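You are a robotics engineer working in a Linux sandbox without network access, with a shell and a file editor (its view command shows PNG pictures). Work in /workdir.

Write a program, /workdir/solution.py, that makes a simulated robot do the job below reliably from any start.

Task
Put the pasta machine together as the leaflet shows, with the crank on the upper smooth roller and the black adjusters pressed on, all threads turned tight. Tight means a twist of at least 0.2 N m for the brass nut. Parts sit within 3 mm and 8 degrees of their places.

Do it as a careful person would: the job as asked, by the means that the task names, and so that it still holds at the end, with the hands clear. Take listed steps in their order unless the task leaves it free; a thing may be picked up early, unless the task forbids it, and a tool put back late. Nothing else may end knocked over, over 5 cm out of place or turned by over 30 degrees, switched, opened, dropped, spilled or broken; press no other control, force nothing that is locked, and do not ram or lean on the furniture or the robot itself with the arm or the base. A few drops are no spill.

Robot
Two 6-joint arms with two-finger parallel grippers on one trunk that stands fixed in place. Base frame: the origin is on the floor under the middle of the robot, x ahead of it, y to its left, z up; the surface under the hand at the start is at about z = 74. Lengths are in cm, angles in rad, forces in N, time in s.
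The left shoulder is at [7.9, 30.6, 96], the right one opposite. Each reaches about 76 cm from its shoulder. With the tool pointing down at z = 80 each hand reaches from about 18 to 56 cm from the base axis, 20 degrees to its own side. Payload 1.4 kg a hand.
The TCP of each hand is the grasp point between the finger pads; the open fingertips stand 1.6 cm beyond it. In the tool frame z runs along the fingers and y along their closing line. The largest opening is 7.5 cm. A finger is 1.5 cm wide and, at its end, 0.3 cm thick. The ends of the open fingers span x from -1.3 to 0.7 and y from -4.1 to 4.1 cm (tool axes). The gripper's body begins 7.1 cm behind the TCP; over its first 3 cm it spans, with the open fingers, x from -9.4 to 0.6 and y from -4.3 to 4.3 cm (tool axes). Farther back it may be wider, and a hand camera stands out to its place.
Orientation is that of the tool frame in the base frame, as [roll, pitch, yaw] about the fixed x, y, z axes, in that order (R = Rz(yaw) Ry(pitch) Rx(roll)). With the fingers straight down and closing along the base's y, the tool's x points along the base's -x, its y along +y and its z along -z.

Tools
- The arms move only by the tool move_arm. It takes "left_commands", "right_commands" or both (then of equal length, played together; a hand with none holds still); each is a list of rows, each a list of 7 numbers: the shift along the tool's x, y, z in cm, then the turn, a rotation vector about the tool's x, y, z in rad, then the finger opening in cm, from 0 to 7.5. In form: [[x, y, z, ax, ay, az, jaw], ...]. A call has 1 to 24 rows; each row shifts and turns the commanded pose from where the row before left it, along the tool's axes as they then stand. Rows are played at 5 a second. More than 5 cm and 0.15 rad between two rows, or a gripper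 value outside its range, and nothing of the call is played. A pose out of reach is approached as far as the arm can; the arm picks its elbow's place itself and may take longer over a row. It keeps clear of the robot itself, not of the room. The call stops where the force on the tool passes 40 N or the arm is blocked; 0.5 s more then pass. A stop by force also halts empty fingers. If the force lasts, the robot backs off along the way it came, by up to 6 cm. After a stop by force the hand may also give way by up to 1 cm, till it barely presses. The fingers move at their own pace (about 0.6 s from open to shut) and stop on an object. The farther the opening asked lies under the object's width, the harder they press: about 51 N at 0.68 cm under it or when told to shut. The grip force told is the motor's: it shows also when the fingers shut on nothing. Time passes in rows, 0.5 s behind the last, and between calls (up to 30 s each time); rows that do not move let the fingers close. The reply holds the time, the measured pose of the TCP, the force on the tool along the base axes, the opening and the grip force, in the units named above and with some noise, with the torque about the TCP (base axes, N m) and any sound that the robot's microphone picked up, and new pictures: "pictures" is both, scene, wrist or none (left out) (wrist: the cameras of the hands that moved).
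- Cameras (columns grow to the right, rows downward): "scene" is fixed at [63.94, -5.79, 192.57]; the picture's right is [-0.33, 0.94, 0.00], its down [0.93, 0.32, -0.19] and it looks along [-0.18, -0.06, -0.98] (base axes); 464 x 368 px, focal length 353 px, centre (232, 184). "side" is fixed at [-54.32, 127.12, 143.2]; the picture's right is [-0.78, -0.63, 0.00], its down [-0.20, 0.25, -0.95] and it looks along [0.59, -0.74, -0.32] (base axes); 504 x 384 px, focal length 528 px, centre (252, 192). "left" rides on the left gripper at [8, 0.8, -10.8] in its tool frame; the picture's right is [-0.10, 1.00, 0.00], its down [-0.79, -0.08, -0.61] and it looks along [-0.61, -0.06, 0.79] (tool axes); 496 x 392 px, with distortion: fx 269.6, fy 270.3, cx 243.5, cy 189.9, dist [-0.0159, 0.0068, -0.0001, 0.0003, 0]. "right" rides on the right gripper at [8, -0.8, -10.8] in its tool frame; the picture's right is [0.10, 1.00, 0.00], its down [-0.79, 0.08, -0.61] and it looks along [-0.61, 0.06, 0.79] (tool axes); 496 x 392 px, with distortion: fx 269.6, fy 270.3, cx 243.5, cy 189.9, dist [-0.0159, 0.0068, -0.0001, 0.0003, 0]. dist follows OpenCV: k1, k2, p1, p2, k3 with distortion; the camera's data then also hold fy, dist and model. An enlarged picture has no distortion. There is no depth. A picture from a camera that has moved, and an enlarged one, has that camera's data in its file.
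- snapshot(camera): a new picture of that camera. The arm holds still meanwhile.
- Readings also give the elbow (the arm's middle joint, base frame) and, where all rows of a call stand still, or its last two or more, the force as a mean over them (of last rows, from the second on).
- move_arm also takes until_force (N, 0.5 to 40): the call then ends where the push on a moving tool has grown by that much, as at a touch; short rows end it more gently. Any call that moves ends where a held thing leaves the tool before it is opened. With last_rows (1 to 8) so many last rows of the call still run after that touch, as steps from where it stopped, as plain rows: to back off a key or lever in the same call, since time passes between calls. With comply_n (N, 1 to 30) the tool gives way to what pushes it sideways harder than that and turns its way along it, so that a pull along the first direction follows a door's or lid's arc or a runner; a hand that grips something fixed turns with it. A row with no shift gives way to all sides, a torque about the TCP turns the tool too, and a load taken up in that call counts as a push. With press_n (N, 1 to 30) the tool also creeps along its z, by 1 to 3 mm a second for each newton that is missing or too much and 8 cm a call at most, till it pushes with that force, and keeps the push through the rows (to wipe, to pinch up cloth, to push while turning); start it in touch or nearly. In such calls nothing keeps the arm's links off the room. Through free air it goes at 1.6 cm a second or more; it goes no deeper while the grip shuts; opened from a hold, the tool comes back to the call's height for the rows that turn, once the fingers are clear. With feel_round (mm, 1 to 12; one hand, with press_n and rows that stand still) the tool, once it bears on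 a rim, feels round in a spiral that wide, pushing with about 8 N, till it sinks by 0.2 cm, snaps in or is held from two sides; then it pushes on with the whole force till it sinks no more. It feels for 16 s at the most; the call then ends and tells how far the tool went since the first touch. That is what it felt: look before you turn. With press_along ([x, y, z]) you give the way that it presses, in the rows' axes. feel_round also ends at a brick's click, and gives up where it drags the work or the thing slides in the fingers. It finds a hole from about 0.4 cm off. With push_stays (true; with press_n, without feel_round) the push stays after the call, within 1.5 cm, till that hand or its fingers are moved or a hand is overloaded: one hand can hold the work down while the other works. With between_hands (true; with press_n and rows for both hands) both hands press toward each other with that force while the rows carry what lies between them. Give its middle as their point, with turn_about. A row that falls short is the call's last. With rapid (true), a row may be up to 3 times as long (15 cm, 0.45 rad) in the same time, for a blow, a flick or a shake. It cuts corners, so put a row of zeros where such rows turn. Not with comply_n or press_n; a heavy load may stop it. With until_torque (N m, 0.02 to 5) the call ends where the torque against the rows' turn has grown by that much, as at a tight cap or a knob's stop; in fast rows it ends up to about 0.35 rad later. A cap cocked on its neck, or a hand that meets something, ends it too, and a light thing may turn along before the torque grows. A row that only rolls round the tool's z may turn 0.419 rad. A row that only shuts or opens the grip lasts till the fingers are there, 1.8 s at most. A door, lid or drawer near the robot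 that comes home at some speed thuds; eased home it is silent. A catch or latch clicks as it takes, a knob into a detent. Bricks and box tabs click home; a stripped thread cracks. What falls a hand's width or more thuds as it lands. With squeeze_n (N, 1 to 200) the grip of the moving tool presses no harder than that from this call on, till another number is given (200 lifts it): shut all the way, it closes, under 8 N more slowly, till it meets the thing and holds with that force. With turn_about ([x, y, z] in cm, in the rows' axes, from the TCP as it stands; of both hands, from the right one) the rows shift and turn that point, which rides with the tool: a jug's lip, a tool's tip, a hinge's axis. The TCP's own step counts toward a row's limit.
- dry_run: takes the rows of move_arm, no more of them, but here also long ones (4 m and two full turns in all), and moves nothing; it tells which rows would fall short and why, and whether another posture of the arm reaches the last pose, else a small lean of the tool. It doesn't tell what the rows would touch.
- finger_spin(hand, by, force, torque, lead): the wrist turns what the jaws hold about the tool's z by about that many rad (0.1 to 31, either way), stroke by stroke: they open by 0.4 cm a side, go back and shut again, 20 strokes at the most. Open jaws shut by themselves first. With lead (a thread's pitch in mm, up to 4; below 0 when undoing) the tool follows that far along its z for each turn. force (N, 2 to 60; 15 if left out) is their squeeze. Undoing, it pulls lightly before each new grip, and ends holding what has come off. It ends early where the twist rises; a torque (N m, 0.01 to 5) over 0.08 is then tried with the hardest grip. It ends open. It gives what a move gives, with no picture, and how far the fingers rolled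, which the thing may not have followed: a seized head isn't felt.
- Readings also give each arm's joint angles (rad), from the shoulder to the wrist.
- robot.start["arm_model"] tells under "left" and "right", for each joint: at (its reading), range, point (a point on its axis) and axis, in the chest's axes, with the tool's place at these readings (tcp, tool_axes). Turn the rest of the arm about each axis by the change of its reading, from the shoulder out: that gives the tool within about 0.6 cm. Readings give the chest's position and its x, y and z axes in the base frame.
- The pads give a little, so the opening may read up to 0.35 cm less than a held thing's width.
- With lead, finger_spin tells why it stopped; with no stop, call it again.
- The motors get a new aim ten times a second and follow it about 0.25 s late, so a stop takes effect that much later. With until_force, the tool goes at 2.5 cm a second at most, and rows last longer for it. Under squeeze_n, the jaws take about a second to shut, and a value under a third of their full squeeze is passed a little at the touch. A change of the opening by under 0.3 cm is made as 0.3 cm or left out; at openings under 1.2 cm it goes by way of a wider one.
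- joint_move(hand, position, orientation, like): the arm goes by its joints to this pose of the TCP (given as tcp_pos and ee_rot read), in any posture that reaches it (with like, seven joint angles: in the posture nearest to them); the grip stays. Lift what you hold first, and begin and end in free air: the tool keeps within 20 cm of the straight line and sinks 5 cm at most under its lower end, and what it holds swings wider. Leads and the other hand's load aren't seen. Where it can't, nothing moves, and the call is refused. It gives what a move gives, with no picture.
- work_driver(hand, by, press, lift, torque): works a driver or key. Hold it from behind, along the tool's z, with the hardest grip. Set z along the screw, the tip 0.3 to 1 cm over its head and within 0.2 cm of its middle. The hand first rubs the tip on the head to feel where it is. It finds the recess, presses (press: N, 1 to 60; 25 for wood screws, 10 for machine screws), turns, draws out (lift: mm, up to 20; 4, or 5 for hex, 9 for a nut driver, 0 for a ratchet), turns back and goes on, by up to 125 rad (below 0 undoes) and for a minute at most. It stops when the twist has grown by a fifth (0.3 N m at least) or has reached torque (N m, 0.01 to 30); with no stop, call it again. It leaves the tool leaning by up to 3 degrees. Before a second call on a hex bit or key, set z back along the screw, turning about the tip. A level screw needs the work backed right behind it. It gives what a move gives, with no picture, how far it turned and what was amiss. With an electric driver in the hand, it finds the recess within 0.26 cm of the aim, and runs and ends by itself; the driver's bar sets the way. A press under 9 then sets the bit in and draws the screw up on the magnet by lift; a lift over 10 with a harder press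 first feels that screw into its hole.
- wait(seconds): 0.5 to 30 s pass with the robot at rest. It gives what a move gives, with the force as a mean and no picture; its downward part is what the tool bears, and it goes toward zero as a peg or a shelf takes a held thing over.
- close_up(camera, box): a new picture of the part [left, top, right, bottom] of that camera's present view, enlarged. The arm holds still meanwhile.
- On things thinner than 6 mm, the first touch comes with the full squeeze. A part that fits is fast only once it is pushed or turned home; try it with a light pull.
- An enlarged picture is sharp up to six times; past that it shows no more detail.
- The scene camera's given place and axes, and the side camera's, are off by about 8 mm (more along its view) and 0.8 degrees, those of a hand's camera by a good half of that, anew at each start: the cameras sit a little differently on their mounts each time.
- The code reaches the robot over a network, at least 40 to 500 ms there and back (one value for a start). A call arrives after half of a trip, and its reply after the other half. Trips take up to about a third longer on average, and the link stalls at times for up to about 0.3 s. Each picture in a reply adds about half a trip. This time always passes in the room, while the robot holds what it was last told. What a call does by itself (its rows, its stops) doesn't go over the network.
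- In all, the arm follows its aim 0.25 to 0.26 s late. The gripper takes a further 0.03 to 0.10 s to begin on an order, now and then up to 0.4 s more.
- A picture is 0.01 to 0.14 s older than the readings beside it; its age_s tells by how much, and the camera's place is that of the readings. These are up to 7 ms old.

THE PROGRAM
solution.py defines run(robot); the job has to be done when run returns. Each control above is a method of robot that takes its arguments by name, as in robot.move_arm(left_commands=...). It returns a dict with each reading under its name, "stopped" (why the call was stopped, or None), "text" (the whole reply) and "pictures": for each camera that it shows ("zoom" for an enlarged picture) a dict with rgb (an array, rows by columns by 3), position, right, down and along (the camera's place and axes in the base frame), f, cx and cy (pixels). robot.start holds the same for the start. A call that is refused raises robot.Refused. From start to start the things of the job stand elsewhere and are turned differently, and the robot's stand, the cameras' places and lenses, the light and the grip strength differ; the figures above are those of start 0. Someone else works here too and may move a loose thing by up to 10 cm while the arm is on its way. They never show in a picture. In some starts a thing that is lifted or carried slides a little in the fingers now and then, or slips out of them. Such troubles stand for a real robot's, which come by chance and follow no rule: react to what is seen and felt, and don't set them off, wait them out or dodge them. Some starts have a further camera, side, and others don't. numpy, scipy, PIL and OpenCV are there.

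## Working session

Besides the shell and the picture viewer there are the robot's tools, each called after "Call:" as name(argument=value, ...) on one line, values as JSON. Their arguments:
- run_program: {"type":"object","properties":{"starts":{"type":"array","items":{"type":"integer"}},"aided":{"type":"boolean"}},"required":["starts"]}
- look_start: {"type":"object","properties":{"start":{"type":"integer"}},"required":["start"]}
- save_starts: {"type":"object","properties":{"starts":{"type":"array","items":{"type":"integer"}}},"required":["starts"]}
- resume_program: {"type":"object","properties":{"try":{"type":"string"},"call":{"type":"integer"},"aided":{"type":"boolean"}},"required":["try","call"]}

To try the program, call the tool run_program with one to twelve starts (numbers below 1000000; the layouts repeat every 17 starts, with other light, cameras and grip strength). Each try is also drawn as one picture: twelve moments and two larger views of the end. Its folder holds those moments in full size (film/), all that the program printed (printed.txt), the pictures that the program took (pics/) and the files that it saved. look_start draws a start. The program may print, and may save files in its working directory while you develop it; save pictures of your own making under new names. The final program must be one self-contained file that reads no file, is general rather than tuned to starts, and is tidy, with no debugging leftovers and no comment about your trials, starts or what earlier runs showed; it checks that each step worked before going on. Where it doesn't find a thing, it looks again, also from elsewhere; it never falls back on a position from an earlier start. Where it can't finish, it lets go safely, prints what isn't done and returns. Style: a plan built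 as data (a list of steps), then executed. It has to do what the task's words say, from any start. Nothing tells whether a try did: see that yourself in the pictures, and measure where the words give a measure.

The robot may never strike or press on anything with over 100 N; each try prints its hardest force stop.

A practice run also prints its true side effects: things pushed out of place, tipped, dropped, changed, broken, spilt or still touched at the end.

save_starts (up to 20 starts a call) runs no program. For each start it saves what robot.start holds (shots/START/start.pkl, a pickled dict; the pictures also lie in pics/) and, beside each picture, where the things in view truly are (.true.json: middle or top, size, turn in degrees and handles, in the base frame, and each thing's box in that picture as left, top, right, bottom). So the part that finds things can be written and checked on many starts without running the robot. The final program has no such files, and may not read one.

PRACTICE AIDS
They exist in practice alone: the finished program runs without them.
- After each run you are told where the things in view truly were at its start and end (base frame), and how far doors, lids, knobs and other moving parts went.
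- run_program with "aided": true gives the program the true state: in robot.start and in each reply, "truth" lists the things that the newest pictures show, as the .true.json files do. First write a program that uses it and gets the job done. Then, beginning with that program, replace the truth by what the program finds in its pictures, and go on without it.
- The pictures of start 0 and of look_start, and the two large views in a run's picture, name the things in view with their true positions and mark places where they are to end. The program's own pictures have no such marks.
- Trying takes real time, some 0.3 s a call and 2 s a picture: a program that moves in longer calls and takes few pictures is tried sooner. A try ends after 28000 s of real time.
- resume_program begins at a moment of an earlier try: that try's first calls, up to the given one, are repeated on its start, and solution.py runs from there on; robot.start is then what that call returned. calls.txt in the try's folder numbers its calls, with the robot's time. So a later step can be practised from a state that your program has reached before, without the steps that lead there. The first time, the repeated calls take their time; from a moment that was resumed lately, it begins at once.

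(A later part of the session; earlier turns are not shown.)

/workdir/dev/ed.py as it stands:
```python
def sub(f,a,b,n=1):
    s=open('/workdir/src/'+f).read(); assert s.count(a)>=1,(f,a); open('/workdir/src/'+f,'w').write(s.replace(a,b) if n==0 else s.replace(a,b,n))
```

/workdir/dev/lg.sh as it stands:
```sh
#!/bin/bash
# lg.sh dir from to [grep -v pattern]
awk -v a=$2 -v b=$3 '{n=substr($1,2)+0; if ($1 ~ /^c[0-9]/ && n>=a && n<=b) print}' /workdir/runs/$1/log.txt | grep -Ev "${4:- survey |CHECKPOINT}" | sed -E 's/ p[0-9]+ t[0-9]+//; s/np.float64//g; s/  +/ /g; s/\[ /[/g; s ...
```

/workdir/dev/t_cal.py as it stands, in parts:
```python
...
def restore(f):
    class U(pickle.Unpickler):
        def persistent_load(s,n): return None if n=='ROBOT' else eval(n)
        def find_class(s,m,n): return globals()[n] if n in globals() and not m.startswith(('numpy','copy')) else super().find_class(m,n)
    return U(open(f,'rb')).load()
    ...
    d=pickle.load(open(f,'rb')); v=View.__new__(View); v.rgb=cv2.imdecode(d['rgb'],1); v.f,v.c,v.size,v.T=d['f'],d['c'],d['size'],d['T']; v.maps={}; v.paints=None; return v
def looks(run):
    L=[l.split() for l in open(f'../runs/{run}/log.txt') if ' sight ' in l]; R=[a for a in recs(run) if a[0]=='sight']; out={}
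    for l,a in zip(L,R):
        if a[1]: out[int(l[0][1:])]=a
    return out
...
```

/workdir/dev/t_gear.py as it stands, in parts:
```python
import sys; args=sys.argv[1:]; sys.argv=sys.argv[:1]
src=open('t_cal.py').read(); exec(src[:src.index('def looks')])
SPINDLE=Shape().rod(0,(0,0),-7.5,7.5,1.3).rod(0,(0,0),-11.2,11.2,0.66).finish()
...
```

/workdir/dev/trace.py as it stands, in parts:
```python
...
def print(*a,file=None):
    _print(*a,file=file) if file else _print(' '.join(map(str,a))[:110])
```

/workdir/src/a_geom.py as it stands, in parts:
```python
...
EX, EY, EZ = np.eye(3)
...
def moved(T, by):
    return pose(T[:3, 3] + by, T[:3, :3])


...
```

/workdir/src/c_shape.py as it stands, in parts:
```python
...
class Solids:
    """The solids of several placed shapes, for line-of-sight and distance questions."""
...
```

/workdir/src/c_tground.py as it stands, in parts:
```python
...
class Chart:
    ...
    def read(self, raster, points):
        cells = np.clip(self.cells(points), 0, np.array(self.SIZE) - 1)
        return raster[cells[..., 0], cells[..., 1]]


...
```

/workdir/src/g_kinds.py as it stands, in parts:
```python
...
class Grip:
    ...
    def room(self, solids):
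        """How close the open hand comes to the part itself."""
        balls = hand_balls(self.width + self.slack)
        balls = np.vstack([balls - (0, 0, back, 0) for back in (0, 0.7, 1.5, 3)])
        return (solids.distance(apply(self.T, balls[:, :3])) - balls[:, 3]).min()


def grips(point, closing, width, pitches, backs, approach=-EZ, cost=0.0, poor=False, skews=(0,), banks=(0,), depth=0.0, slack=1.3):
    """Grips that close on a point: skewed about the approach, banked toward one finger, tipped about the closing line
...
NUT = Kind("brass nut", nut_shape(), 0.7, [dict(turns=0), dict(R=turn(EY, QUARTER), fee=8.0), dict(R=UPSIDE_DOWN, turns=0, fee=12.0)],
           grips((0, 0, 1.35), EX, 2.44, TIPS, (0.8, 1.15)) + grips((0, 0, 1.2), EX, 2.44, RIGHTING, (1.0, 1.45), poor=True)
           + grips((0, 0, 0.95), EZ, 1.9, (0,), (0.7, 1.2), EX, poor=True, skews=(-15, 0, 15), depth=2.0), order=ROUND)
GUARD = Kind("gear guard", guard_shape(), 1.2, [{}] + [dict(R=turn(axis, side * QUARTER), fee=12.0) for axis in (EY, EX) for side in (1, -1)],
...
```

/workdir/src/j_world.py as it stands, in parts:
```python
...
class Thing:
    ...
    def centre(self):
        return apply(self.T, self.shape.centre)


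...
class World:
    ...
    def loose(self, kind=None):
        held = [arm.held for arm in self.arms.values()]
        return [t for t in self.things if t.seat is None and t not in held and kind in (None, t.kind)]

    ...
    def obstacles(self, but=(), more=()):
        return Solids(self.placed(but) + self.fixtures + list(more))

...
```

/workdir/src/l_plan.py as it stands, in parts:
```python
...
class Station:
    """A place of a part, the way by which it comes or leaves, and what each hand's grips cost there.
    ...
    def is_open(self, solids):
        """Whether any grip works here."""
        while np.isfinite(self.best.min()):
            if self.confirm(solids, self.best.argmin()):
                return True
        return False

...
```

```bash
cd /workdir; grep -nE "STEP|LOST|survey brass|thing brass|put " runs/047_start84/log.txt | sed -E 's/np.float64//g' | cut -c1-150 | head -48; cat src/l_plan.py
```

```text
1:c0 p0 t0 STEP find the parts
10:c16 p12 t7 survey brass nut [([60.0, -10.5, 75.0], 0, (0.88)), ([70.2, -3.3, 75.0], 0, (0.82))]
16:c16 p12 t7 STEP learn the errors of the arms
30:c45 p24 t84 STEP bring the base within reach
38:c58 p27 t110 put crank [-0.1  -0.   -0.16]
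44:c73 p30 t137 put slide block [ 0.19 -0.03 -0.06]
59:c111 p44 t182 survey brass nut [([61.5, -10.5, 74.9], 0, (0.89)), ([71.7, -3.2, 74.9], 0, (0.83))]
69:c120 p48 t213 STEP gather the far parts
71:c120 p48 t213 STEP fit the side frame at the crank end
90:c141 p53 t253 STEP fit the side frame at the guard end
114:c171 p58 t302 STEP fit the lower smooth roller
131:c192 p63 t342 STEP fit the lower ribbed roller
145:c212 p67 t382 STEP fit the upper smooth roller
155:c229 p71 t414 put smooth roller [-0.32 -0.12  0.45]
170:c250 p75 t448 STEP fit the upper ribbed roller
184:c267 p79 t480 STEP fit the rear slide block at the guard end
229:c301 p87 t541 STEP fit the rear slide block at the crank end
255:c327 p93 t583 STEP fit the front slide block at the guard end
268:c345 p97 t614 STEP fit the front slide block at the crank end
281:c362 p101 t644 STEP fit the top bar at the guard end
292:c377 p105 t678 put top bar [ 0.09 -0.04 -0.15]
303:c394 p109 t710 put top bar [-0.08 -0.1  -0.1 ]
319:c416 p113 t747 STEP fit the top bar at the crank end
340:c437 p118 t785 STEP fit the brass nut at the guard end
342:c439 p119 t791 thing brass nut score 0.82 [-0.02 -0.03 -0.13] turn 0.3 [ 61.52 -10.38  74.67]
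346:c452 p121 t812 put brass nut [0.15 0.29 0.12]
348:c458 p122 t827 thing brass nut score 0.94 [ 0.45  0.22 -0.  ] turn 1.2 [41.6  21.5  74.77]
367:c476 p126 t856 STEP tighten the brass nut at the guard end
419:c600 p146 t1073 STEP fit the brass nut at the crank end
429:c616 p158 t1082 survey brass nut [([71.7, -3.0, 74.8], 0, (0.84))]
434:c616 p158 t1082 STEP fit the brass nut at the crank end
444:c631 p170 t1091 survey brass nut [([71.7, -3.0, 74.8], 0, (0.84))]
454:c642 p174 t1125 STEP fit the brass nut at the crank end
464:c657 p186 t1133 survey brass nut [([71.8, -2.9, 74.7], 0, (0.84))]
474:c666 p190 t1160 STEP fit the brass nut at the crank end
484:c681 p202 t1167 survey brass nut [([71.8, -2.9, 74.6], 0, (0.84))]
493:c691 p206 t1194 STEP fit the brass nut at the crank end
503:c706 p218 t1202 survey brass nut [([71.8, -3.0, 74.6], 0, (0.84))]
514:c716 p222 t1230 STEP fit the brass nut at the crank end
524:c731 p234 t1237 survey brass nut [([71.8, -3.0, 74.6], 0, (0.84))]
534:c741 p238 t1267 STEP fit the brass nut at the crank end
544:c756 p250 t1276 survey brass nut [([71.8, -3.0, 74.6], 0, (0.84))]
555:c766 p254 t1307 STEP fit the brass nut at the crank end
# ---------------------------------------------------------------- choosing hands, grips and places to regrip

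STAND_OFF, RELEASE = 4.5, 0.6


class Station:
    """A place of a part, the way by which it comes or leaves, and what each hand's grips cost there.

    With a holder, the only grip is the one that this arm has on the part."""

    def __init__(self, world, thing, T, way=(0, 0, 2.5), final=False, watched=False, most_lean=math.pi, holder=None, fee=0.0):
        kind = thing.kind
        self.world, self.thing, self.way, self.final, self.watched, self.fee = world, thing, np.array(way, float), final, watched, fee
        self.grips = [Grip(inv(holder.grasp), holder.width, holder.gripped.slack, 0.0, holder.gripped.poor, None)] if holder else kind.grips
        self.poses = T @ kind.twins[::max(1, len(kind.twins) // 36)]
        self.tools = self.poses[:, None] @ np.array([g.T for g in self.grips])
        flat = self.tools.reshape(-1, 4, 4)
        lean = np.arccos(np.clip(-flat[:, :3, 2] @ unit(way), -1, 1))
        self.openings = np.array([g.width + (RELEASE if final else g.slack) for g in self.grips])
        openings = np.tile(self.openings, len(self.poses))
        self.costs = np.full((2, len(flat)), np.inf)
        for h, arm in enumerate(world.arms.values()):
            chosen, margin = np.flatnonzero((flat[:, 2, 2] < 0.1) & (lean < most_lean) & (holder in (None, arm))), np.inf
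            chosen = chosen[arm.lowest(flat[chosen], openings[chosen]) > world.level + 0.05]
            if watched:
                chosen = chosen[world.shows_machine(arm, flat[chosen] + pose(way) - np.eye(4))]
            for stage in (np.eye(4), shift(z=-STAND_OFF), None):
                tools = flat[chosen] + pose(way) - np.eye(4) if stage is None else flat[chosen] @ stage
                q, here, _ = arm.kin.solve(tools)
                margin = np.minimum(margin, here)
                good = margin > 0.02
                chosen, margin, q = chosen[good], margin[good], q[good]
            stretch = np.maximum(0, 1.15 - q[:, 2]) ** 2 * (40 if final else 10)
            self.costs[h, chosen] = 0.35 / (margin + 0.02) + 0.6 * (q[:, 4] - QUARTER) ** 2 + 0.6 * lean[chosen] ** 2 + stretch
            for tool in [tool for hand, tool in world.letdowns if hand is arm]:
                unlike = np.linalg.norm(flat[:, :3, 3] - tool[:3, 3], axis=1) / 2 + np.linalg.norm(flat[:, :3, :3] - tool[:3, :3], axis=(1, 2))
                self.costs[h] += 8 * np.exp(-unlike ** 2)
        self.costs = self.costs.reshape(2, *self.tools.shape[:2]) + [np.inf if final and g.poor else 0 for g in self.grips]
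        self.checked = np.zeros(self.costs.shape, bool)

    @property
    def best(self):
        """The cost of each hand and grip, with the part in its handiest turn."""
        return self.costs.min(1).ravel()

    def check(self, solids, entries):
        """Adds the price of tight room, or rules out what would touch something, for (hand, twin, grip) entries."""
        for h, opening in {(h, self.openings[g]) for h, _, g in entries}:
            t, g = np.array([(t, g) for hand, t, g in entries if hand == h and self.openings[g] == opening]).T
            tools, arm = self.tools[t, g], self.world.arms[HANDS[h]]
            room = clearance(self.world, arm, tools, opening, solids)
            free = np.flatnonzero(room > 0.03)
            for share in (0.25, 0.6, 1.0) * bool(len(free)):
                backed, lifted = tools[free] @ shift(z=-share * STAND_OFF), tools[free] + pose(share * self.way) - np.eye(4)
                room[free] = np.minimum.reduce([room[free], clearance(self.world, arm, backed, opening, solids),
                                                clearance(self.world, arm, lifted, opening - RELEASE, solids)])
            self.costs[h, t, g] += np.where(room > 0.03, 0.6 / (np.maximum(room, 0) + 0.1), np.inf)
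            self.checked[h, t, g] = True

    def confirm(self, solids, column):
        """Checks one hand and grip; tells whether its cost stands."""
        h, g = divmod(column, len(self.grips))
        t = self.costs[h, :, g].argmin()
        if self.checked[h, t, g]:
            above = lambda T: moved(T, self.way)
            if self.watched and not self.world.sees_machine(self.world.arms[HANDS[h]], above(self.tools[t, g]), self.thing.shape,
                                                            above(self.poses[t]), self.grips[g].width):
                self.costs[h, t, g] = np.inf
            return bool(np.isfinite(self.costs[h, t, g]))
        open_ones = np.argwhere(np.isfinite(self.costs) & ~self.checked)
        order = np.argsort(self.costs[tuple(open_ones.T)] - 100 * ((open_ones[:, 0] == h) & (open_ones[:, 2] == g)))
        self.check(solids, open_ones[order[:40]].tolist())
        return False

    def is_open(self, solids):
        """Whether any grip works here."""
        while np.isfinite(self.best.min()):
            if self.confirm(solids, self.best.argmin()):
                return True
        return False

    def choice(self, column):
        """The arm, the part's pose and the grip."""
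        h, g = divmod(column, len(self.grips))
        return self.world.arms[HANDS[h]], self.poses[self.costs[h, :, g].argmin()], self.grips[g]


class Floor(Chart):
    """For each point of the table, how far it is from all that stands there and from the table's edge."""

    def __init__(self, world, placed, reserved=()):
        free = np.zeros(self.SIZE, np.uint8)
        self.paint(free, world.outline, 1)
        for points in [apply(T, hull) for shape, T in placed for hull in shape.hulls] + list(reserved):
            self.paint(free, points, 0)
        self.free = ndimage.distance_transform_edt(free) * self.CELL

    def room(self, points):
        return self.read(self.free, points)


def free_spots(world, thing, spared=(), **options):
    """Stations on free patches of the table, in each way of resting and in many headings."""
    floor = Floor(world, world.placed([thing]), spared)
    grid = np.array([(x, y, 0) for x in np.arange(23, 60, 1.5) for y in np.arange(-48, 48.1, 1.5)])
    areas = np.digitize(grid[:, 1], (-25, -10, 0, 10, 25)) + 6 * (grid[:, 0] > 42)
    reach = np.min([np.linalg.norm(grid[:, :2] - arm.kin.root[:2], axis=1) for arm in world.arms.values()], 0)
    brink = 0.12 * np.maximum(0, 9 + 0.6 * thing.shape.radius - world.inland(grid)) ** 2
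    spots = []
    usual = [rest for k, rest in enumerate(thing.kind.rests) if not (k and rest.fee)]
    for rest in usual if thing.kind.rest_of(thing.T) in usual else thing.kind.rests:
        for yaw in np.arange(max(1, round(rest.turns / DEG / 30))) * 30 * DEG:
            T = turn(EZ, yaw) @ rest.down
            T = moved(T, (*-apply(T, thing.shape.centre)[:2], world.level))
            room = floor.room(grid[:, None] + apply(T, thing.shape.outline)).min(1)
            fees = np.where(room > 1.6, 4 / np.minimum(room + 1e-3, 6) + 0.03 * np.abs(reach - 38) + brink, np.inf)
            for area in range(12):
                k = np.where(areas == area, fees, np.inf).argmin()
                if areas[k] == area and np.isfinite(fees[k]):
                    spots.append(Station(world, thing, moved(T, grid[k]), fee=fees[k] + rest.fee, **options))
    return spots


def cheapest_chain(start, spots, goals, solids, hop=5.0):
    """Hops (from, column, to) that take a part from the start to a goal, by way of spots on the table if need be."""
    prices = np.tile([g.cost for g in start.grips], 2)
    stations = spots + goals
    table = np.array([s.best for s in stations])
    fees = np.array([s.fee for s in stations]) + hop
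    for _ in range(400):
        leave, trail, best = (start.best + prices)[None], [], (np.inf, None)
        for _ in range(4 if spots else 1):
            origin, cheapest = leave.argmin(0), leave.min(0)
            arrive = table + cheapest + fees[:, None]
            trail.append((origin, arrive.argmin(1)))
            total = arrive.min(1)
            k = len(spots) + total[len(spots):].argmin()
            if total[k] < best[0]:
                best = (total[k], k, len(trail))
            leave = total[:len(spots), None] + table[:len(spots)] + prices
        if best[1] is None:
            return None
        chain, k = [], best[1]
        for depth in reversed(range(best[2])):
            column = trail[depth][1][k]
            before = trail[depth][0][column]
            chain.insert(0, (stations[before] if depth else start, column, stations[k]))
            k = before
        sure = [s.confirm(solids, column) for a, column, b in chain for s in (a, b)]
        if all(sure):
            return chain
        for _, _, s in chain:
            table[stations.index(s)] = s.best
    return None


def plan_move(world, thing, goals, spared=()):
    """The hops for a loose thing; goals of None stands for any free spot."""
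    solids = world.obstacles([thing])
    start = Station(world, thing, thing.T)
    if not start.is_open(solids):
        return None
    if goals is None:
        return cheapest_chain(start, [], free_spots(world, thing, world.reserved() + list(spared)), solids)
    return cheapest_chain(start, [], goals, solids) or cheapest_chain(start, free_spots(world, thing), goals, solids)


def handiest(stations, solids):
    """The part's pose at the cheapest open one of these stations, or None."""
    while stations:
        station = min(stations, key=lambda s: s.best.min() + s.fee)
        if not np.isfinite(station.best.min()):
            break
        if station.confirm(solids, station.best.argmin()):
            return station.choice(station.best.argmin())[1]
    return None


def blocker_of(world, thing):
    """A part that keeps the hands from this one, or None."""
    near = sorted((t for t in world.loose() if t is not thing and t.kind.grips and t.shifts < 3), key=lambda t: np.linalg.norm(t.centre - thing.centre))
    is_open = lambda t, gone: Station(world, t, t.T).is_open(world.obstacles([t, *gone]))
    for count in (1, 2, 3):
        for group in itertools.combinations(near[:5], count):
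            if is_open(thing, group):
                return next((t for t in group if is_open(t, ())), None)
    return None
```

```bash
cd /workdir; ls -d runs/*_start{16,33,50,67} 2>/dev/null; grep -E "STEP gather|survey brass|thing brass|put brass|TROUBLE|pick .* brass" runs/044_start67/log.txt | sed -E 's/np.float64//g' | cut -c1-150 | head -20; cat dev/t_plan.py | cut -c1-220; cat > /tmp/q.py <<'E'
import sys; sys.argv=sys.argv[:1]
src=open('t_cal.py').read(); exec(src[:src.index('def looks')])
w=restore('../runs/047_start84/state_120.pkl')
for t in w.things: t.lead=0
nut=max(w.loose(NUT),key=lambda t:t.centre[0]); print(nut.centre,[a.kin.root for a in w.arms.values()])
for dx in (0,-.5,-1,-1.5,-2,-3):
    s=Station(w,nut,moved(nut.T,(dx,0,0))); print(dx,np.isfinite(s.costs).sum((1,2)),s.is_open(Solids([])),Station(w,nut,moved(nut.T,(dx,0,0))).is_open(w.obstacles([nut])))
E
cd dev; python3 /tmp/q.py 2>&1 || (cp /tmp/q.py q_.py; python3 q_.py)
```

```text
runs/012_start33
runs/044_start67
c15 p11 t9 survey brass nut [([59.6, -11.3, 75.0], 0, (0.94)), ([69.9, -4.2, 75.0], 0, (0.93))]
c108 p42 t202 survey brass nut [([71.7, -3.1, 74.9], 0, (0.95)), ([61.4, -10.4, 74.9], 0, (0.92))]
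c119 p46 t239 STEP gather the far parts
c140 p53 t278 TROUBLE the side frame at the crank end is not in its place 
c155 p64 t291 survey brass nut [([71.7, -3.1, 74.8], 0, (0.96)), ([61.8, -10.8, 74.8], 0, (0.89))]
c209 p81 t397 TROUBLE no hand can get at the side frame 
c227 p92 t412 survey brass nut [([71.7, -3.2, 74.8], 0, (0.94)), ([61.8, -10.8, 74.8], 0, (0.88))]
c227 p92 t412 TROUBLE no hand can get at the side frame 
c241 p103 t429 survey brass nut [([71.7, -3.2, 74.8], 0, (0.96)), ([61.8, -10.8, 74.8], 0, (0.91))]
c252 p107 t467 TROUBLE no hand can get at the side frame 
c267 p118 t477 survey brass nut [([71.7, -3.2, 74.8], 0, (0.95)), ([61.7, -10.8, 74.8], 0, (0.91))]
c277 p122 t514 TROUBLE no hand can get at the side frame 
c291 p133 t522 survey brass nut [([71.7, -3.1, 74.7], 0, (0.92)), ([61.8, -10.8, 74.7], 0, (0.88))]
c302 p137 t560 TROUBLE no hand can get at the side frame 
c319 p148 t572 survey brass nut [([71.7, -3.1, 74.7], 0, (0.95)), ([61.8, -10.8, 74.7], 0, (0.92))]
c329 p152 t609 TROUBLE no hand can get at the side frame 
c344 p163 t619 survey brass nut [([71.7, -3.1, 74.7], 0, (0.96)), ([61.8, -10.8, 74.7], 0, (0.9))]
c354 p167 t656 TROUBLE no hand can get at the side frame 
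c369 p178 t666 survey brass nut [([71.7, -3.1, 74.7], 0, (0.95)), ([61.8, -10.8, 74.7], 0, (0.94))]
c379 p182 t703 TROUBLE no hand can get at the side frame 
from lib import *
import os
import lib; lib.trace=lambda *a: None
cv2.setNumThreads(1)
class Fake:
    def __init__(s): s.start=start(0)
found=pickle.load(open('data/found.pkl','rb'))
EDGE=[-69,-50,-57,-51,-53,-64,-53,-64,-54,-55,-53.5,-64,-49.5,-58,-58.5,-55,-55]
def true_world(L):
    w=World(Fake()); K={k.name:k for k in KIT}; e=EDGE[L]; w.outline=np.array([(24,e),(24,e+121),(85,e+121),(85,e)],np.float32)
    for a in w.arms.values(): a.read=a.kin.solve(parking_poses(a)[0])[0][0]
    add=lambda k,T: w.things.append(Thing(Sighting(k,T,spread(.1,1),1)))
    for t in truth(L):
        n=t['name']
        if 'base' in n: w.calibration.machine=true_pose(t); w.has_machine=True
        elif 'crank' in n: add(CRANK,pz(*t['centre'],t['yaw'])@shift(-4,-2.75,0)@turn(EX,QUARTER))
        elif 'nut' not in n:
            T=true_pose(t)
            if 'bar' in n: T=pz(*t['centre'],t['yaw'])@shift(z=-1.1)
            add(K[n],T)
    for n,T,_ in found[L+17]:
        if 'rack' in n or n in('adjuster','brass nut'): add(K[n],moved(T,(0,0,74-apply(T,K[n].shape.corners)[:,2].min())))
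    return w
def sim(L):
    w=true_world(L); t0=time.time(); out=['%d'%L]; hand={}
    def pick_(world,arm,thing,T,grip):
        hand['t']=thing; out.append('%s%s%.0f%s'%(thing.kind.name.split()[-1][:2],arm.hand[0].upper(),math.degrees(math.acos(-(T@grip.T)[2,2])),'p'*grip.poor)); return True
    def put_(world,arm,T): hand['t'].T=T; out[-1]+='~'
    lib.pick=pick_; lib.put_down=put_; lib.use=lambda w,a:a; lib.look_over_table=lambda w:None
    def slide(w): w.calibration.machine=w.berth; out.append('berth%s'%w.berth[:2,3].round().tolist()); w.berth=None
    lib.slide_base=slide; lib.learn_arms=lambda *a:None
    try:
        bring_base_near(w); gather(w); out.append('|')
        for s in SEATS[:int(os.environ.get("N",99))]:
            try: arm,T=fetch(w,s); hand['t'].seat=inv(w.machine)@T; out[-1]=out[-1][2:] if not out[-2].endswith('~') else out[-1]
            except Trouble as e:
                out.append('FAIL(%s %s)'%(e,[t.centre[:2].round().astype(int).tolist() for t in w.loose(s.kind)]))
                if w.loose(s.kind): w.loose(s.kind)[0].seat=s.T
    except Trouble as e: out.append('FAIL(%s)'%e)
    print(' '.join(out),'%.0fs'%(time.time()-t0),flush=True)
if __name__=='__main__':
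    for L in sys.argv[1:]: sim(int(L))
Traceback (most recent call last):
  File "/tmp/q.py", line 2, in <module>
    src=open('t_cal.py').read(); exec(src[:src.index('def looks')])
                                 ~~~~^^^^^^^^^^^^^^^^^^^^^^^^^^^^^^
  File "<string>", line 1, in <module>
ModuleNotFoundError: No module named 'lib'
[71.724 -3.07  74.805] [array([ 6.02, 30.02, 96.  ]), array([  6.02, -29.98,  96.  ])]
0 [0 0] False False
-0.5 [0 0] False False
-1 [0 8] True True
-1.5 [ 0 14] True True
-2 [ 0 28] True True
-3 [ 0 42] True True
```

```bash
cd /workdir; cat src/b_kin.py; sed -n 1,58p src/i_arm.py; cat src/d_tool.py
```

```text
# ---------------------------------------------------------------- arm kinematics

class Kinematics:
    """Closed-form model of one arm: swivel, shoulder, elbow, wrist pitch, wrist roll, tool spin."""

    UPPER, FORE, FORE_BEND = 26.4, math.hypot(24.5, 6.0), math.atan2(24.5, 6.0)
    OUTSET, NECK, REACH, CRANK, STRAIGHTEST = 2.0, 7.4, 16.63, 4.4, 0.4
    HOME = np.diag([-1.0, 1.0, -1.0])

    def __init__(self, start, hand):
        model = start["arm_model"][hand]
        chest = np.array(start["chest position"], float)
        self.root = np.array([model["point"][0][0], model["point"][0][1], model["point"][1][2]]) + chest
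        self.side = -1.0 if hand == "left" else 1.0
        self.limits = np.array([model["range"][i] for i in (0, 1, 3, 4, 5, 6)])
        self.least = np.where(np.arange(6) == 2, self.STRAIGHTEST, self.limits[:, 0])

    def solve(self, T):
        """Joint angles (n, 6), the margin to the nearest limit in rad, and elbow and wrist points."""
        T = np.asarray(T).reshape(-1, 4, 4)
        R = T[:, :3, :3]
        centre = T[:, :3, 3] - self.REACH * R[:, :, 2] - self.CRANK * R[:, :, 0] - self.root
        swivel = np.arctan2(centre[:, 1], centre[:, 0])
        c, s = np.cos(swivel)[:, None], np.sin(swivel)[:, None]
        B = R @ self.HOME
        M0, M1, M2 = c * B[:, 0] + s * B[:, 1], c * B[:, 1] - s * B[:, 0], B[:, 2]
        pitch = np.arctan2(M0[:, 2], M2[:, 2])
        roll = -np.arcsin(np.clip(M1[:, 2], -1, 1))
        spin = np.arctan2(M1[:, 0], M1[:, 1])
        r = np.hypot(centre[:, 0], centre[:, 1]) - self.OUTSET + self.NECK * np.sin(pitch)
        z = centre[:, 2] + self.NECK * np.cos(pitch)
        span = np.hypot(r, z)
        cos = (span ** 2 - self.UPPER ** 2 - self.FORE ** 2) / (2 * self.UPPER * self.FORE)
        bend = np.arccos(np.clip(cos, -1, 1))
        shoulder = np.arctan2(r, z) - np.arctan2(self.FORE * np.sin(bend), self.UPPER + self.FORE * np.cos(bend))
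        elbow = bend - self.FORE_BEND + math.pi / 2
        q = np.stack([self.side * swivel, shoulder, elbow, pitch - shoulder - elbow + math.pi,
                      math.pi / 2 - self.side * roll, -self.side * spin], 1)
        margin = np.minimum(q - self.limits[:, 0], self.limits[:, 1] - q).min(1)
        margin = np.minimum(margin, np.where(cos < 1, bend - 0.25, -0.25 - (span - self.UPPER - self.FORE) / 10))
        out = np.concatenate([c, s, 0 * c], 1)
        joint = lambda radius, height: self.root + (radius[:, None] + self.OUTSET) * out + height[:, None] * EZ
        points = np.stack([joint(self.UPPER * np.sin(shoulder), self.UPPER * np.cos(shoulder)), joint(r, z),
                           centre + self.root], 1)
        return q, margin, points

    def margin(self, T):
        return self.solve(T)[1]

    def chain(self, q):
        """The tool's pose, and a point on each joint's axis and the axis."""
        pitch = q[1] + q[2] + q[3] - math.pi
        fore = q[1] + q[2] - math.pi / 2 + self.FORE_BEND
        swivel = rot(EZ * self.side * q[0])
        out, across = swivel[:, 0], swivel[:, 1]
        shoulder = self.root + self.OUTSET * out
        elbow = shoulder + self.UPPER * (math.sin(q[1]) * out + math.cos(q[1]) * EZ)
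        wrist = elbow + self.FORE * (math.sin(fore) * out + math.cos(fore) * EZ)
        neck = swivel @ rot(EY * pitch)
        centre = wrist - self.NECK * neck[:, 2]
        R = neck @ rot(EX * self.side * (math.pi / 2 - q[4])) @ rot(-EZ * self.side * q[5]) @ self.HOME
        axes = np.array([self.side * EZ, across, across, across, -self.side * neck[:, 0], self.side * R[:, 2]])
        T = pose(centre + self.REACH * R[:, 2] + self.CRANK * R[:, 0], R)
        return T, np.array([self.root, shoulder, elbow, wrist, centre, centre]), axes

    def forward(self, q):
        return self.chain(q)[0]

    def jacobian(self, q, point):
        """Shift of a point that rides on the tool, and the turn, per rad of each joint (6 x 6)."""
        _, origins, axes = self.chain(q)
        return np.vstack([np.cross(axes, point - origins).T, axes.T])

    def holding_torque(self, q):
        """What the motors give to carry the arm's own weight, in N m."""
        T, origins, axes = self.chain(q)
        masses = ((1, 1.2, (origins[1] + origins[2]) / 2), (2, 0.85, (origins[2] + origins[3]) / 2), (3, 0.45, origins[3]),
                  (4, 0.4, origins[4]), (5, 0.7, apply(T, (-self.CRANK, 0, -10))))
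        return sum((np.arange(6) <= link) * np.cross(axes, at - origins)[:, 2] * mass * 0.0981 for link, mass, at in masses)


def read_pose(reply, hand):
    return pose(reply[hand + "_tcp_pos"], Rotation.from_euler("xyz", reply[hand + "_ee_rot"]).as_matrix())


def read_joints(reply, hand):
    return np.array(reply[hand + "_joint angles"], float)[[0, 1, 3, 4, 5, 6]]
# ---------------------------------------------------------------- the arms

class Friction:
    """Learns how far each joint's command has to lead it, from the lead that is left when the joint stops."""

    LOCAL = np.array([1.5, 2.5, 2.5, 2.5, 2.0, 2.0]) * 1e-3

    def __init__(self):
        base, per_load = np.array([6, 9, 8, 19, 15, 14]) * 1e-3, np.array([0, 1.7, 1.6, 4, 4, 0]) * 1e-3
        self.terms = np.stack([base, per_load, *np.zeros((3, 6))], 1)
        self.P = np.array([np.diag(np.square([0.3 * b, 0.3 * p, 0.5 * p, l, l])) for b, p, l in zip(base, per_load, self.LOCAL)])
        self.posture = np.zeros(6)

    @staticmethod
    def features(way, torque):
        return np.stack([way, way * np.abs(torque), torque, way, np.ones(6)], 1)

    def lead(self, way, torque):
        return (self.terms * self.features(way, torque)).sum(1)

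    def learn(self, q, way, torque, lead):
        keep = np.ones(5)
        keep[3:] = math.exp(-0.03 - np.linalg.norm(q - self.posture) / 0.6)
        self.posture, self.terms = q, self.terms * keep
        self.P = self.P * np.outer(keep, keep) + np.eye(5) * (1 - keep ** 2) * self.LOCAL[:, None, None] ** 2
        surprise = lead - self.lead(way, torque)
        for j, row in enumerate(self.features(way, torque)):
            if way[j]:
                pull = self.P[j] @ row
                total = row @ pull + 0.8e-3 ** 2
                total = max(total, surprise[j] ** 2 / 16)
                self.terms[j] += pull * surprise[j] / total
                self.P[j] -= np.outer(pull, pull) / total


class Arm:
    """One arm: where it truly is, and commands that take it to true poses in spite of friction."""

    def __init__(self, robot, hand, calibration):
        self.robot, self.hand, self.calibration = robot, hand, calibration
        self.kin, self.friction = Kinematics(robot.start, hand), Friction()
        self.command = read_pose(robot.start, hand)
        self.lens = robot.start["pictures"][hand]
        self.stated_mount = inv(self.command) @ camera_pose(self.lens)
        self.jaw, self.load, self.adrift, self.calls, self.heard = WIDEST, 0.0, True, 0, ""
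        self.held, self.hold, self.gripped, self.partner = None, None, None, None
        self.note(robot.start)

    def note(self, reply):
        """Takes in the readings of a reply; pose and joint readings together are steadier than either."""
        q, T = read_joints(reply, self.hand), read_pose(reply, self.hand)
        weights = np.repeat([1 / 0.01, 1 / 1e-3], 3)
        J = self.kin.jacobian(q, T[:3, 3]) * weights[:, None]
        self.read = q + np.linalg.solve(J.T @ J + np.eye(6) / 0.4e-3 ** 2, J.T @ (weights * offset_of(T, self.kin.forward(q))))
        self.width, self.reply = reply[self.hand + "_grip_width"], reply
        self.aim = self.kin.solve(self.command)[0][0]
        self.torque = self.kin.holding_torque(self.read) + STIFFNESS * (self.aim - self.read)

# ---------------------------------------------------------------- the gripper

FIN_Z = (-4.8, -4.0, -3.0, -2.0, -1.0, 0.0, 1.6)
FIN_BACK = (-8.6, -6.4, -4.9, -3.8, -2.9, -2.0, -0.6)
FIN_THICK = (2.9, 2.4, 1.9, 1.35, 0.85, 0.5, 0.3)
FIN_FRONT, WIDEST, LINK_RADIUS = 0.65, 7.5, 4.8


def finger_balls():
    """Balls (x, y, z, radius) that fill one finger, with its inner face at y = 0."""
    balls = []
    for z in (1.45, 0.95, 0.35, -0.35, -1.15, -2.05, -3.05, -4.2):
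        radius = np.interp(z, FIN_Z, FIN_THICK) / 2
        front, back = FIN_FRONT - radius, np.interp(z, FIN_Z, FIN_BACK) + radius
        balls += [(x, radius, z, radius) for x in np.linspace(back, front, 1 + math.ceil((front - back) / max(0.6, 1.5 * radius)))]
    return np.array(balls)


FINGER = finger_balls()
PALM = np.array([(x, y, -7.2, 1.45) for x in np.linspace(-8.3, -0.6, 5) for y in np.linspace(-3.2, 3.2, 4)]
                + [(-4.4, 0, -10.5, 3.3), (-4.4, 0, -13.5, 3.4), (-4.4, 0, -16.6, 3.9)] + [(x, 0, -12.3, 1.0) for x in (0, 2, 4, 6)])
WRIST = Shape().block((-8.6, -0.2), (-4.2, 4.2), (-26, -8.3)).block((-0.2, 10), (-2, 2), (-13.6, -10.4)).finish()


def hand_shape(opening):
    """The gripper as it hides things from its own camera."""
    s = Shape().block((-9.4, 0.6), (-4.4, 4.4), (-8.3, -6.1))
    levels = (1.7, 0.8, 0.0, -1.0, -2.0, -3.0, -4.0, -6.2)
    for front, rear in zip(levels, levels[1:]):
        for side in (-1, 1):
            across = side * (opening / 2 - 0.08), side * (opening / 2 + np.interp(rear, FIN_Z, FIN_THICK) + 0.1)
            s.block((np.interp(rear, FIN_Z, FIN_BACK), FIN_FRONT + 0.1), across, (rear, front))
    return s.finish()


def limb(a, b):
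    """Shape and pose of the link between two joints."""
    shape = Shape().rod(2, (0, 0), -4, np.linalg.norm(b - a) + 4, LINK_RADIUS).finish()
    return shape, pose(a, Rotation.align_vectors([b - a], [EZ])[0].as_matrix())


def hand_balls(opening, camera_y=0.0):
    right = FINGER + (0, opening / 2, 0, 0)
    return np.vstack([right, right * (1, -1, 1, 1), PALM, (8.5, camera_y, -11.8, 1.55)])
```

```bash
cd /workdir/dev; cat > q_.py <<'E'
import sys; sys.argv=sys.argv[:1]
src=open('t_cal.py').read(); exec(src[:src.index('def looks')])
w=restore('../runs/047_start84/state_120.pkl')
nut=max(w.loose(NUT),key=lambda t:t.centre[0])
old=NUT.grips
def reach(gs):
    sol=Solids([(NUT.shape,np.eye(4))]); NUT.grips=[g for g in gs if g.room(sol)>-.1]
    if not NUT.grips: return None
    last=None
    for dx in np.arange(-3,5,.25):
        if Station(w,nut,moved(nut.T,(dx,0,0))).is_open(Solids([])): last=dx
    return last
print('old',reach(old))
for z in (1.35,1.6):
  for bank in (0,10,20,31,40):
    print(z,bank,[(p,reach(grips((0,0,z),EX,2.44,(p,-p),(1.0,1.45),poor=True,banks=(-bank,bank)))) for p in (50,54,56,58,60,62)])
E
python3 q_.py
```

```text
old -0.75
1.35 0 [(50, np.float64(-1.5)), (54, np.float64(0.0)), (56, np.float64(0.75)), (58, None), (60, None), (62, None)]
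1.35 10 [(50, np.float64(-1.0)), (54, np.float64(0.25)), (56, np.float64(1.0)), (58, None), (60, None), (62, None)]
1.35 20 [(50, np.float64(0.0)), (54, np.float64(1.25)), (56, np.float64(1.75)), (58, None), (60, None), (62, None)]
1.35 31 [(50, None), (54, None), (56, None), (58, None), (60, None), (62, None)]
1.35 40 [(50, None), (54, None), (56, None), (58, None), (60, None), (62, None)]
1.6 0 [(50, np.float64(-1.5)), (54, np.float64(0.0)), (56, np.float64(0.75)), (58, None), (60, None), (62, None)]
1.6 10 [(50, np.float64(-1.0)), (54, np.float64(0.25)), (56, np.float64(1.0)), (58, None), (60, None), (62, None)]
1.6 20 [(50, np.float64(0.0)), (54, np.float64(1.25)), (56, np.float64(1.75)), (58, np.float64(2.25)), (60, None), (62, None)]
1.6 31 [(50, np.float64(1.5)), (54, np.float64(2.5)), (56, np.float64(2.75)), (58, np.float64(3.25)), (60, None), (62, None)]
1.6 40 [(50, None), (54, None), (56, None), (58, None), (60, None), (62, None)]
```

```bash
cd /workdir/dev; python3 - <<'E'
from ed import sub
sub('g_kinds.py','''           + grips((0, 0, 0.95), EZ, 1.9,''','''           + grips((0, 0, 1.6), EX, 2.44, (56,), (1.1, 1.45), poor=True, banks=(-31, -20, 0, 20, 31))
           + grips((0, 0, 0.95), EZ, 1.9,''')
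E
sed -i 's/^    return w$/    for t in w.things: t.T=moved(t.T,(float(os.environ.get("DX",0)),0,0)); t.examined=True\n    w.calibration.machine=moved(w.machine,(float(os.environ.get("DX",0)),0,0))\n    return w/' t_plan.py
(DX=1.8 timeout 560 python3 t_plan.py 0 1 2 3 4 5 6 7 8 > /tmp/pa.txt 2>&1 &) ; DX=1.8 timeout 560 python3 t_plan.py 16 9 10 11 12 13 14 15 > /tmp/pb.txt 2>&1; sleep 10; cat /tmp/pa.txt /tmp/pb.txt | cut -c1-330
```

```text
Traceback (most recent call last):
  File "/workdir/src/i_arm.py", line 162, in anchor
    reply = self.robot.joint_move(hand=self.hand, position=T[:3, 3].tolist(),
            ^^^^^^^^^^^^^^^^^^^^^
AttributeError: 'Fake' object has no attribute 'joint_move'

During handling of the above exception, another exception occurred:

Traceback (most recent call last):
  File "/workdir/dev/t_plan.py", line 44, in <module>
    for L in sys.argv[1:]: sim(int(L))
                           ~~~^^^^^^^^
  File "/workdir/dev/t_plan.py", line 37, in sim
    try: arm,T=fetch(w,s); hand['t'].seat=inv(w.machine)@T; out[-1]=out[-1][2:] if not out[-2].endswith('~') else out[-1]
               ~~~~~^^^^^
  File "/workdir/src/m_seat.py", line 39, in fetch
    search_closely(world, seat.kind)
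    ~~~~~~~~~~~~~~^^^^^^^^^^^^^^^^^^
  File "/workdir/src/m_handle.py", line 39, in search_closely
    look_from_elsewhere(world, arm, points[world.obstacles().distance(points) > 0.3])
    ~~~~~~~~~~~~~~~~~~~^^^^^^^^^^^^^^^^^^^^^^^^^^^^^^^^^^^^^^^^^^^^^^^^^^^^^^^^^^^^^^
  File "/workdir/src/k_motion.py", line 198, in look_from_elsewhere
    travel(world, arm, tools[costs.argmin()], rest=2)
    ~~~~~~^^^^^^^^^^^^^^^^^^^^^^^^^^^^^^^^^^^^^^^^^^^
  File "/workdir/src/k_motion.py", line 100, in travel
    steady(world, arm)
    ~~~~~~^^^^^^^^^^^^
  File "/workdir/src/k_motion.py", line 130, in steady
    arm.anchor()
    ~~~~~~~~~~^^
  File "/workdir/src/i_arm.py", line 164, in anchor
    except self.robot.Refused:
           ^^^^^^^^^^^^^^^^^^
AttributeError: 'Fake' object has no attribute 'Refused'
16 crL0~ blL0~ blR11~ berth[39.0, 2.0] | R56 R50 L22 L11 L10 roL28p~ roL22 L11 R11 L11 L22 R22 baR22p~ baR0 nuR42~ nuL0 nuR58p~ nuR0 guL56~ guL22 adR3~ adR30~ adL0 adR1~ adR45~ adR0 crL0p~ crR42 61s
9 crR11~ blL22~ blR33~ berth[37.0, 8.0] | R42 R56 L11 L15 L0 L0 L22 R22 R33 blL50~ blL11 R11 baR42p~ baR11 L0 R0 guR56~ guL22 adR45~ adL0 adR42~ adR0 R22 43s
10 crR0~ blL0~ blR22~ blL11~ berth[37.0, 4.0] | R33 R50 L11 L30 L15 L10 L11 R11 L11 blL54p~ blR11 R42 baR56p~ baR11 nuR42~ nuL0 R0 guL42~ guL22 adR27~ adL0 adR20p~ adR30~ adR0 R22 75s
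11 crR0~ blL0~ blL0~ berth[39.0, -2.0] | R42 R33 L11 L22 L33 L22 L22 L11 L42 R33 R11 R22 R0 nuR50~ nuL0 guL50~ guR22 adR28~ adR0 adR1~ adR30~ adL0 crR0~ crL33 52s
12 crR22~ blR11~ nuR22~ nuL22~ berth[37.0, 9.0] | R56 R33 L11 L22 L23 L10 L11 L11 R11 L22 R33 baL33p~ baL0 R0 L0 guL56~ guR22 adR43~ adR0 adR30~ adL0 crR0~ crL42 36s
13 crL0~ adR1~ berth[39.0, 0.0] | R42 R50 L22 L11 L15 L11 blL50p~ blL11 blR54p~ blR11 blL60p~ blL11 blR60p~ blR11 R22 R22 nuR33~ nuL0 R0 guL56~ guL22 adR0~ adL45~ adL0 adR45~ adR0 crL33p~ crR22 92s
14 crR11~ berth[39.0, 2.0] | R33 R50 L22 L11 roL30p~ roL11 L11 R42 R33 R56 blL60p~ blL22 R33 R11 nuR42~ nuL0 nuR50~ nuR0 guL56~ guL22 adR29~ adL0 adR44~ adR0 R22 41s
15 crR0~ berth[41.0, -2.0] | R33 R42 L11 L11 L42 L0 L11 blL42p~ blR33 blL42p~ blL11 blL54p~ blR22 L33 baR0~ baR11 L0 R0 guL56~ guL22 adR31~ adL0 adR0~ adR30~ adR0 R22 99s
```

```bash
cd /workdir/dev; sed -i 's/lib.look_over_table=lambda w:None$/lib.look_over_table=lambda w:None; lib.search_closely=lambda *a:None/' t_plan.py; (DX=1.8 timeout 1500 python3 t_plan.py 0 1 2 3 4 5 6 7 8 > /tmp/pa.txt 2>&1 &); cd ..; grep -nE "TROUBLE|LOST" runs/047_start80/log.txt | cut -c1-140; n=$(grep -m1 "TROUBLE the hand does not settle" runs/047_start80/log.txt | sed -E 's/^c([0-9]+).*/\1/'); bash dev/lg.sh 047_start80 $((n-28)) $((n+1)); cat src/m_thread.py
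```

```text
469:c531 p144 t1007 TROUBLE the right arm finds no free way 
539:c671 p167 t1271 TROUBLE the hand does not settle over the nut 
971:c1197 p245 t2300 TROUBLE the gear guard does not go in 
c648 drive 6.35 h .49 .05 .037 [1.2, .2, .9] 23.3 2.36 [.21 -.05 .07]
c656 drive 6.35 h .43 .02 .025 [3.3, .2, .5] 23.5 2.36 [.2 -.01 .32]
c661 sight right support .83 seen 681 strain 1.5 [-0. .03 .02] [.03 -.06 .03]
c662 measure brass nut support .87 seen 177 [-.03 .01 .45] [-.07 -.48 0.]
c666 drive 6.35 h .38 .0 .027 [1.7, 1.6, .8] 23.5 2.38 [.14 -.06 .09]
c671 TROUBLE the hand does not settle over the nut 
# ---------------------------------------------------------------- turning the nuts

PITCH, STROKE = 0.125, 3.3
NUT_GRIP = next(g for g in NUT.grips if g.T[2, 2] < -0.999)


class Screwing:
    """A hand over a nut that sits on its thread; angles count clockwise from above."""

    OPEN, LIGHT, TIGHT = 3.7, 2.1, 0.3

    def __init__(self, world, arm, nut, height):
        self.world, self.arm, self.nut, self.height, self.free = world, arm, nut, height, []
        angles, span = np.arange(0, 4 * math.pi, 0.05), round(STROKE / 0.05) + 1
        margins = arm.kin.margin(np.array([self.tool(angle) for angle in angles]))
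        least = [margins[k:k + span].min() for k in range(len(angles) // 2)]
        self.first, self.margin = angles[np.argmax(least)], max(least)
        self.last = self.first + STROKE

    def tool(self, angle):
        return self.world.machine @ self.nut.seat @ shift(z=self.height) @ turn(EZ, -angle) @ NUT_GRIP.T

    @property
    def angle(self):
        middle = self.first + STROKE / 2
        return middle + wrap(-heading(inv(self.world.machine @ self.nut.seat) @ self.arm.tool @ inv(NUT_GRIP.T)) - middle)

    @property
    def twist(self):
        return self.arm.reply[self.arm.hand + "_moment"][2]

    def swing(self, start, end, **options):
        count = max(2, math.ceil(abs(end - start) / 0.144))
        tools = np.array([self.tool(angle) for angle in np.linspace(start, end, count + 1)[1:]])
        if not self.arm.follow(list(self.arm.kin.solve(tools)[0]), **options):
            raise Trouble("the hand was stopped at a nut")

    def drive(self, start, end):
        self.height = max(0.0, self.height - PITCH * (end - start) / (2 * math.pi))
        self.swing(start, end, free=False, force=(0, 0, -1.5))
        trace("  drive %.2f h %.2f" % (end, self.height), self.twist, "%.3f" % (self.arm.aim - self.arm.read)[5], self.arm.reply[self.arm.hand + "_wrist_force"], self.arm.reply[self.arm.hand + "_finger_force"], self.arm.width,
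              self.world.machine[:3, :3].T @ self.arm.miss(self.tool(end)))

    def regrip(self, angle, opening, look=True):
        """Opens the fingers, turns them back, measures the nut's height and closes them again."""
        arm = self.arm
        if arm.jaw != self.OPEN:
            arm.grip(self.OPEN)
            if np.linalg.norm(arm.miss(self.tool(self.angle))) > 0.35:
                arm.reach(self.tool(self.angle), 0.25, tries=2)
            self.swing(self.angle, angle)
        if look or gap(arm.tool, self.tool(angle))[0] > 0.5 or abs(self.angle - angle) > 0.06:
            if not self.world.sight_machine(arm, self.world.close_up(arm, apply(self.world.machine @ self.nut.seat, (0, 0, -2)), 8.0)):
                confirm_machine(self.world, arm)
            height, support = measure(self.world, arm, self.nut, EZ, [self.height])
            self.height = max(0.0, height) if support > 0.45 else self.height
        if np.linalg.norm(arm.miss(self.tool(angle))) > 0.15:
            arm.reach(self.tool(angle), 0.15, tries=2)
        if np.linalg.norm(arm.miss(self.tool(angle))) > 0.5:
            raise Trouble("the hand does not settle over the nut")
        arm.grip(opening)
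        if not 1.6 < arm.width < 2.9:
            raise Trouble("the fingers do not find the nut")

    def run_down(self):
        """Turns the nut with a light grip till it meets the bar; gives the twist that the free nut takes."""
        for count in range(24):
            self.regrip(self.first, self.LIGHT, count % 3 == 0 or self.height < 0.25)
            angles = np.linspace(self.first, self.last, 2 if self.height > 0.17 else 8)
            for start, end in zip(angles, angles[1:]):
                self.drive(start, end)
                if self.height < 0.1 and self.twist > np.median(self.free or [0.05]) + 0.11:
                    return
                self.free.append(self.twist)
        raise Trouble("a nut does not run down its thread")

    def tighten(self):
        """Runs the nut down and turns it on with the hardest grip; gives the twist that it then takes beyond friction."""
        self.run_down()
        angle, free = self.first + 1.0, np.median(self.free or [0.05])
        self.arm.relax()
        self.regrip(angle, 0.0)
        for _ in range(8):
            self.drive(angle, angle + 0.12)
            angle += 0.12
            if self.twist > free + self.TIGHT:
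                break
        trace("tight", self.twist, free)
        return self.twist - free


def tighten(world, seat):
    """Screws a nut that sits on its rod down to the bar and tight."""
    nut = world.filled[seat]
    arms = sorted(world.arms.values(), key=lambda arm: np.linalg.norm(arm.tool[:3, 3] - apply(world.machine, seat.T[:3, 3])) > 10)
    options = [Screwing(world, arm, nut, seat.rest) for arm in arms]
    screwing = options[0] if options[0].margin > 0.1 else max(options, key=lambda option: option.margin)
    if screwing.margin < 0:
        raise Trouble(f"no hand can turn {seat.name}")
    arm = use(world, screwing.arm)
    travel(world, arm, screwing.tool(screwing.first) @ shift(z=-3.0), Screwing.OPEN, rest=2)
    confirm_machine(world, arm)
    screwing.height = max(0.0, height_in(world, arm, seat, (seat.rest, 0.0, *seat.gates)))
    if gap(arm.tool, screwing.tool(screwing.first))[0] > 5:
        travel(world, arm, screwing.tool(screwing.first) @ shift(z=-3.0), rest=2)
    arm.reach(screwing.tool(screwing.first), 0.15, tries=2)
    twist = screwing.tighten()
    let_go(world, arm, Screwing.OPEN)
    world.calibration.loosen(0.3, 1.5)
    confirm_machine(world, arm)
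    if height_in(world, arm, seat, (0.0, seat.rest)) > 0.25 or twist < 0.24:
        raise Trouble(f"{seat.name} is not tight")
```

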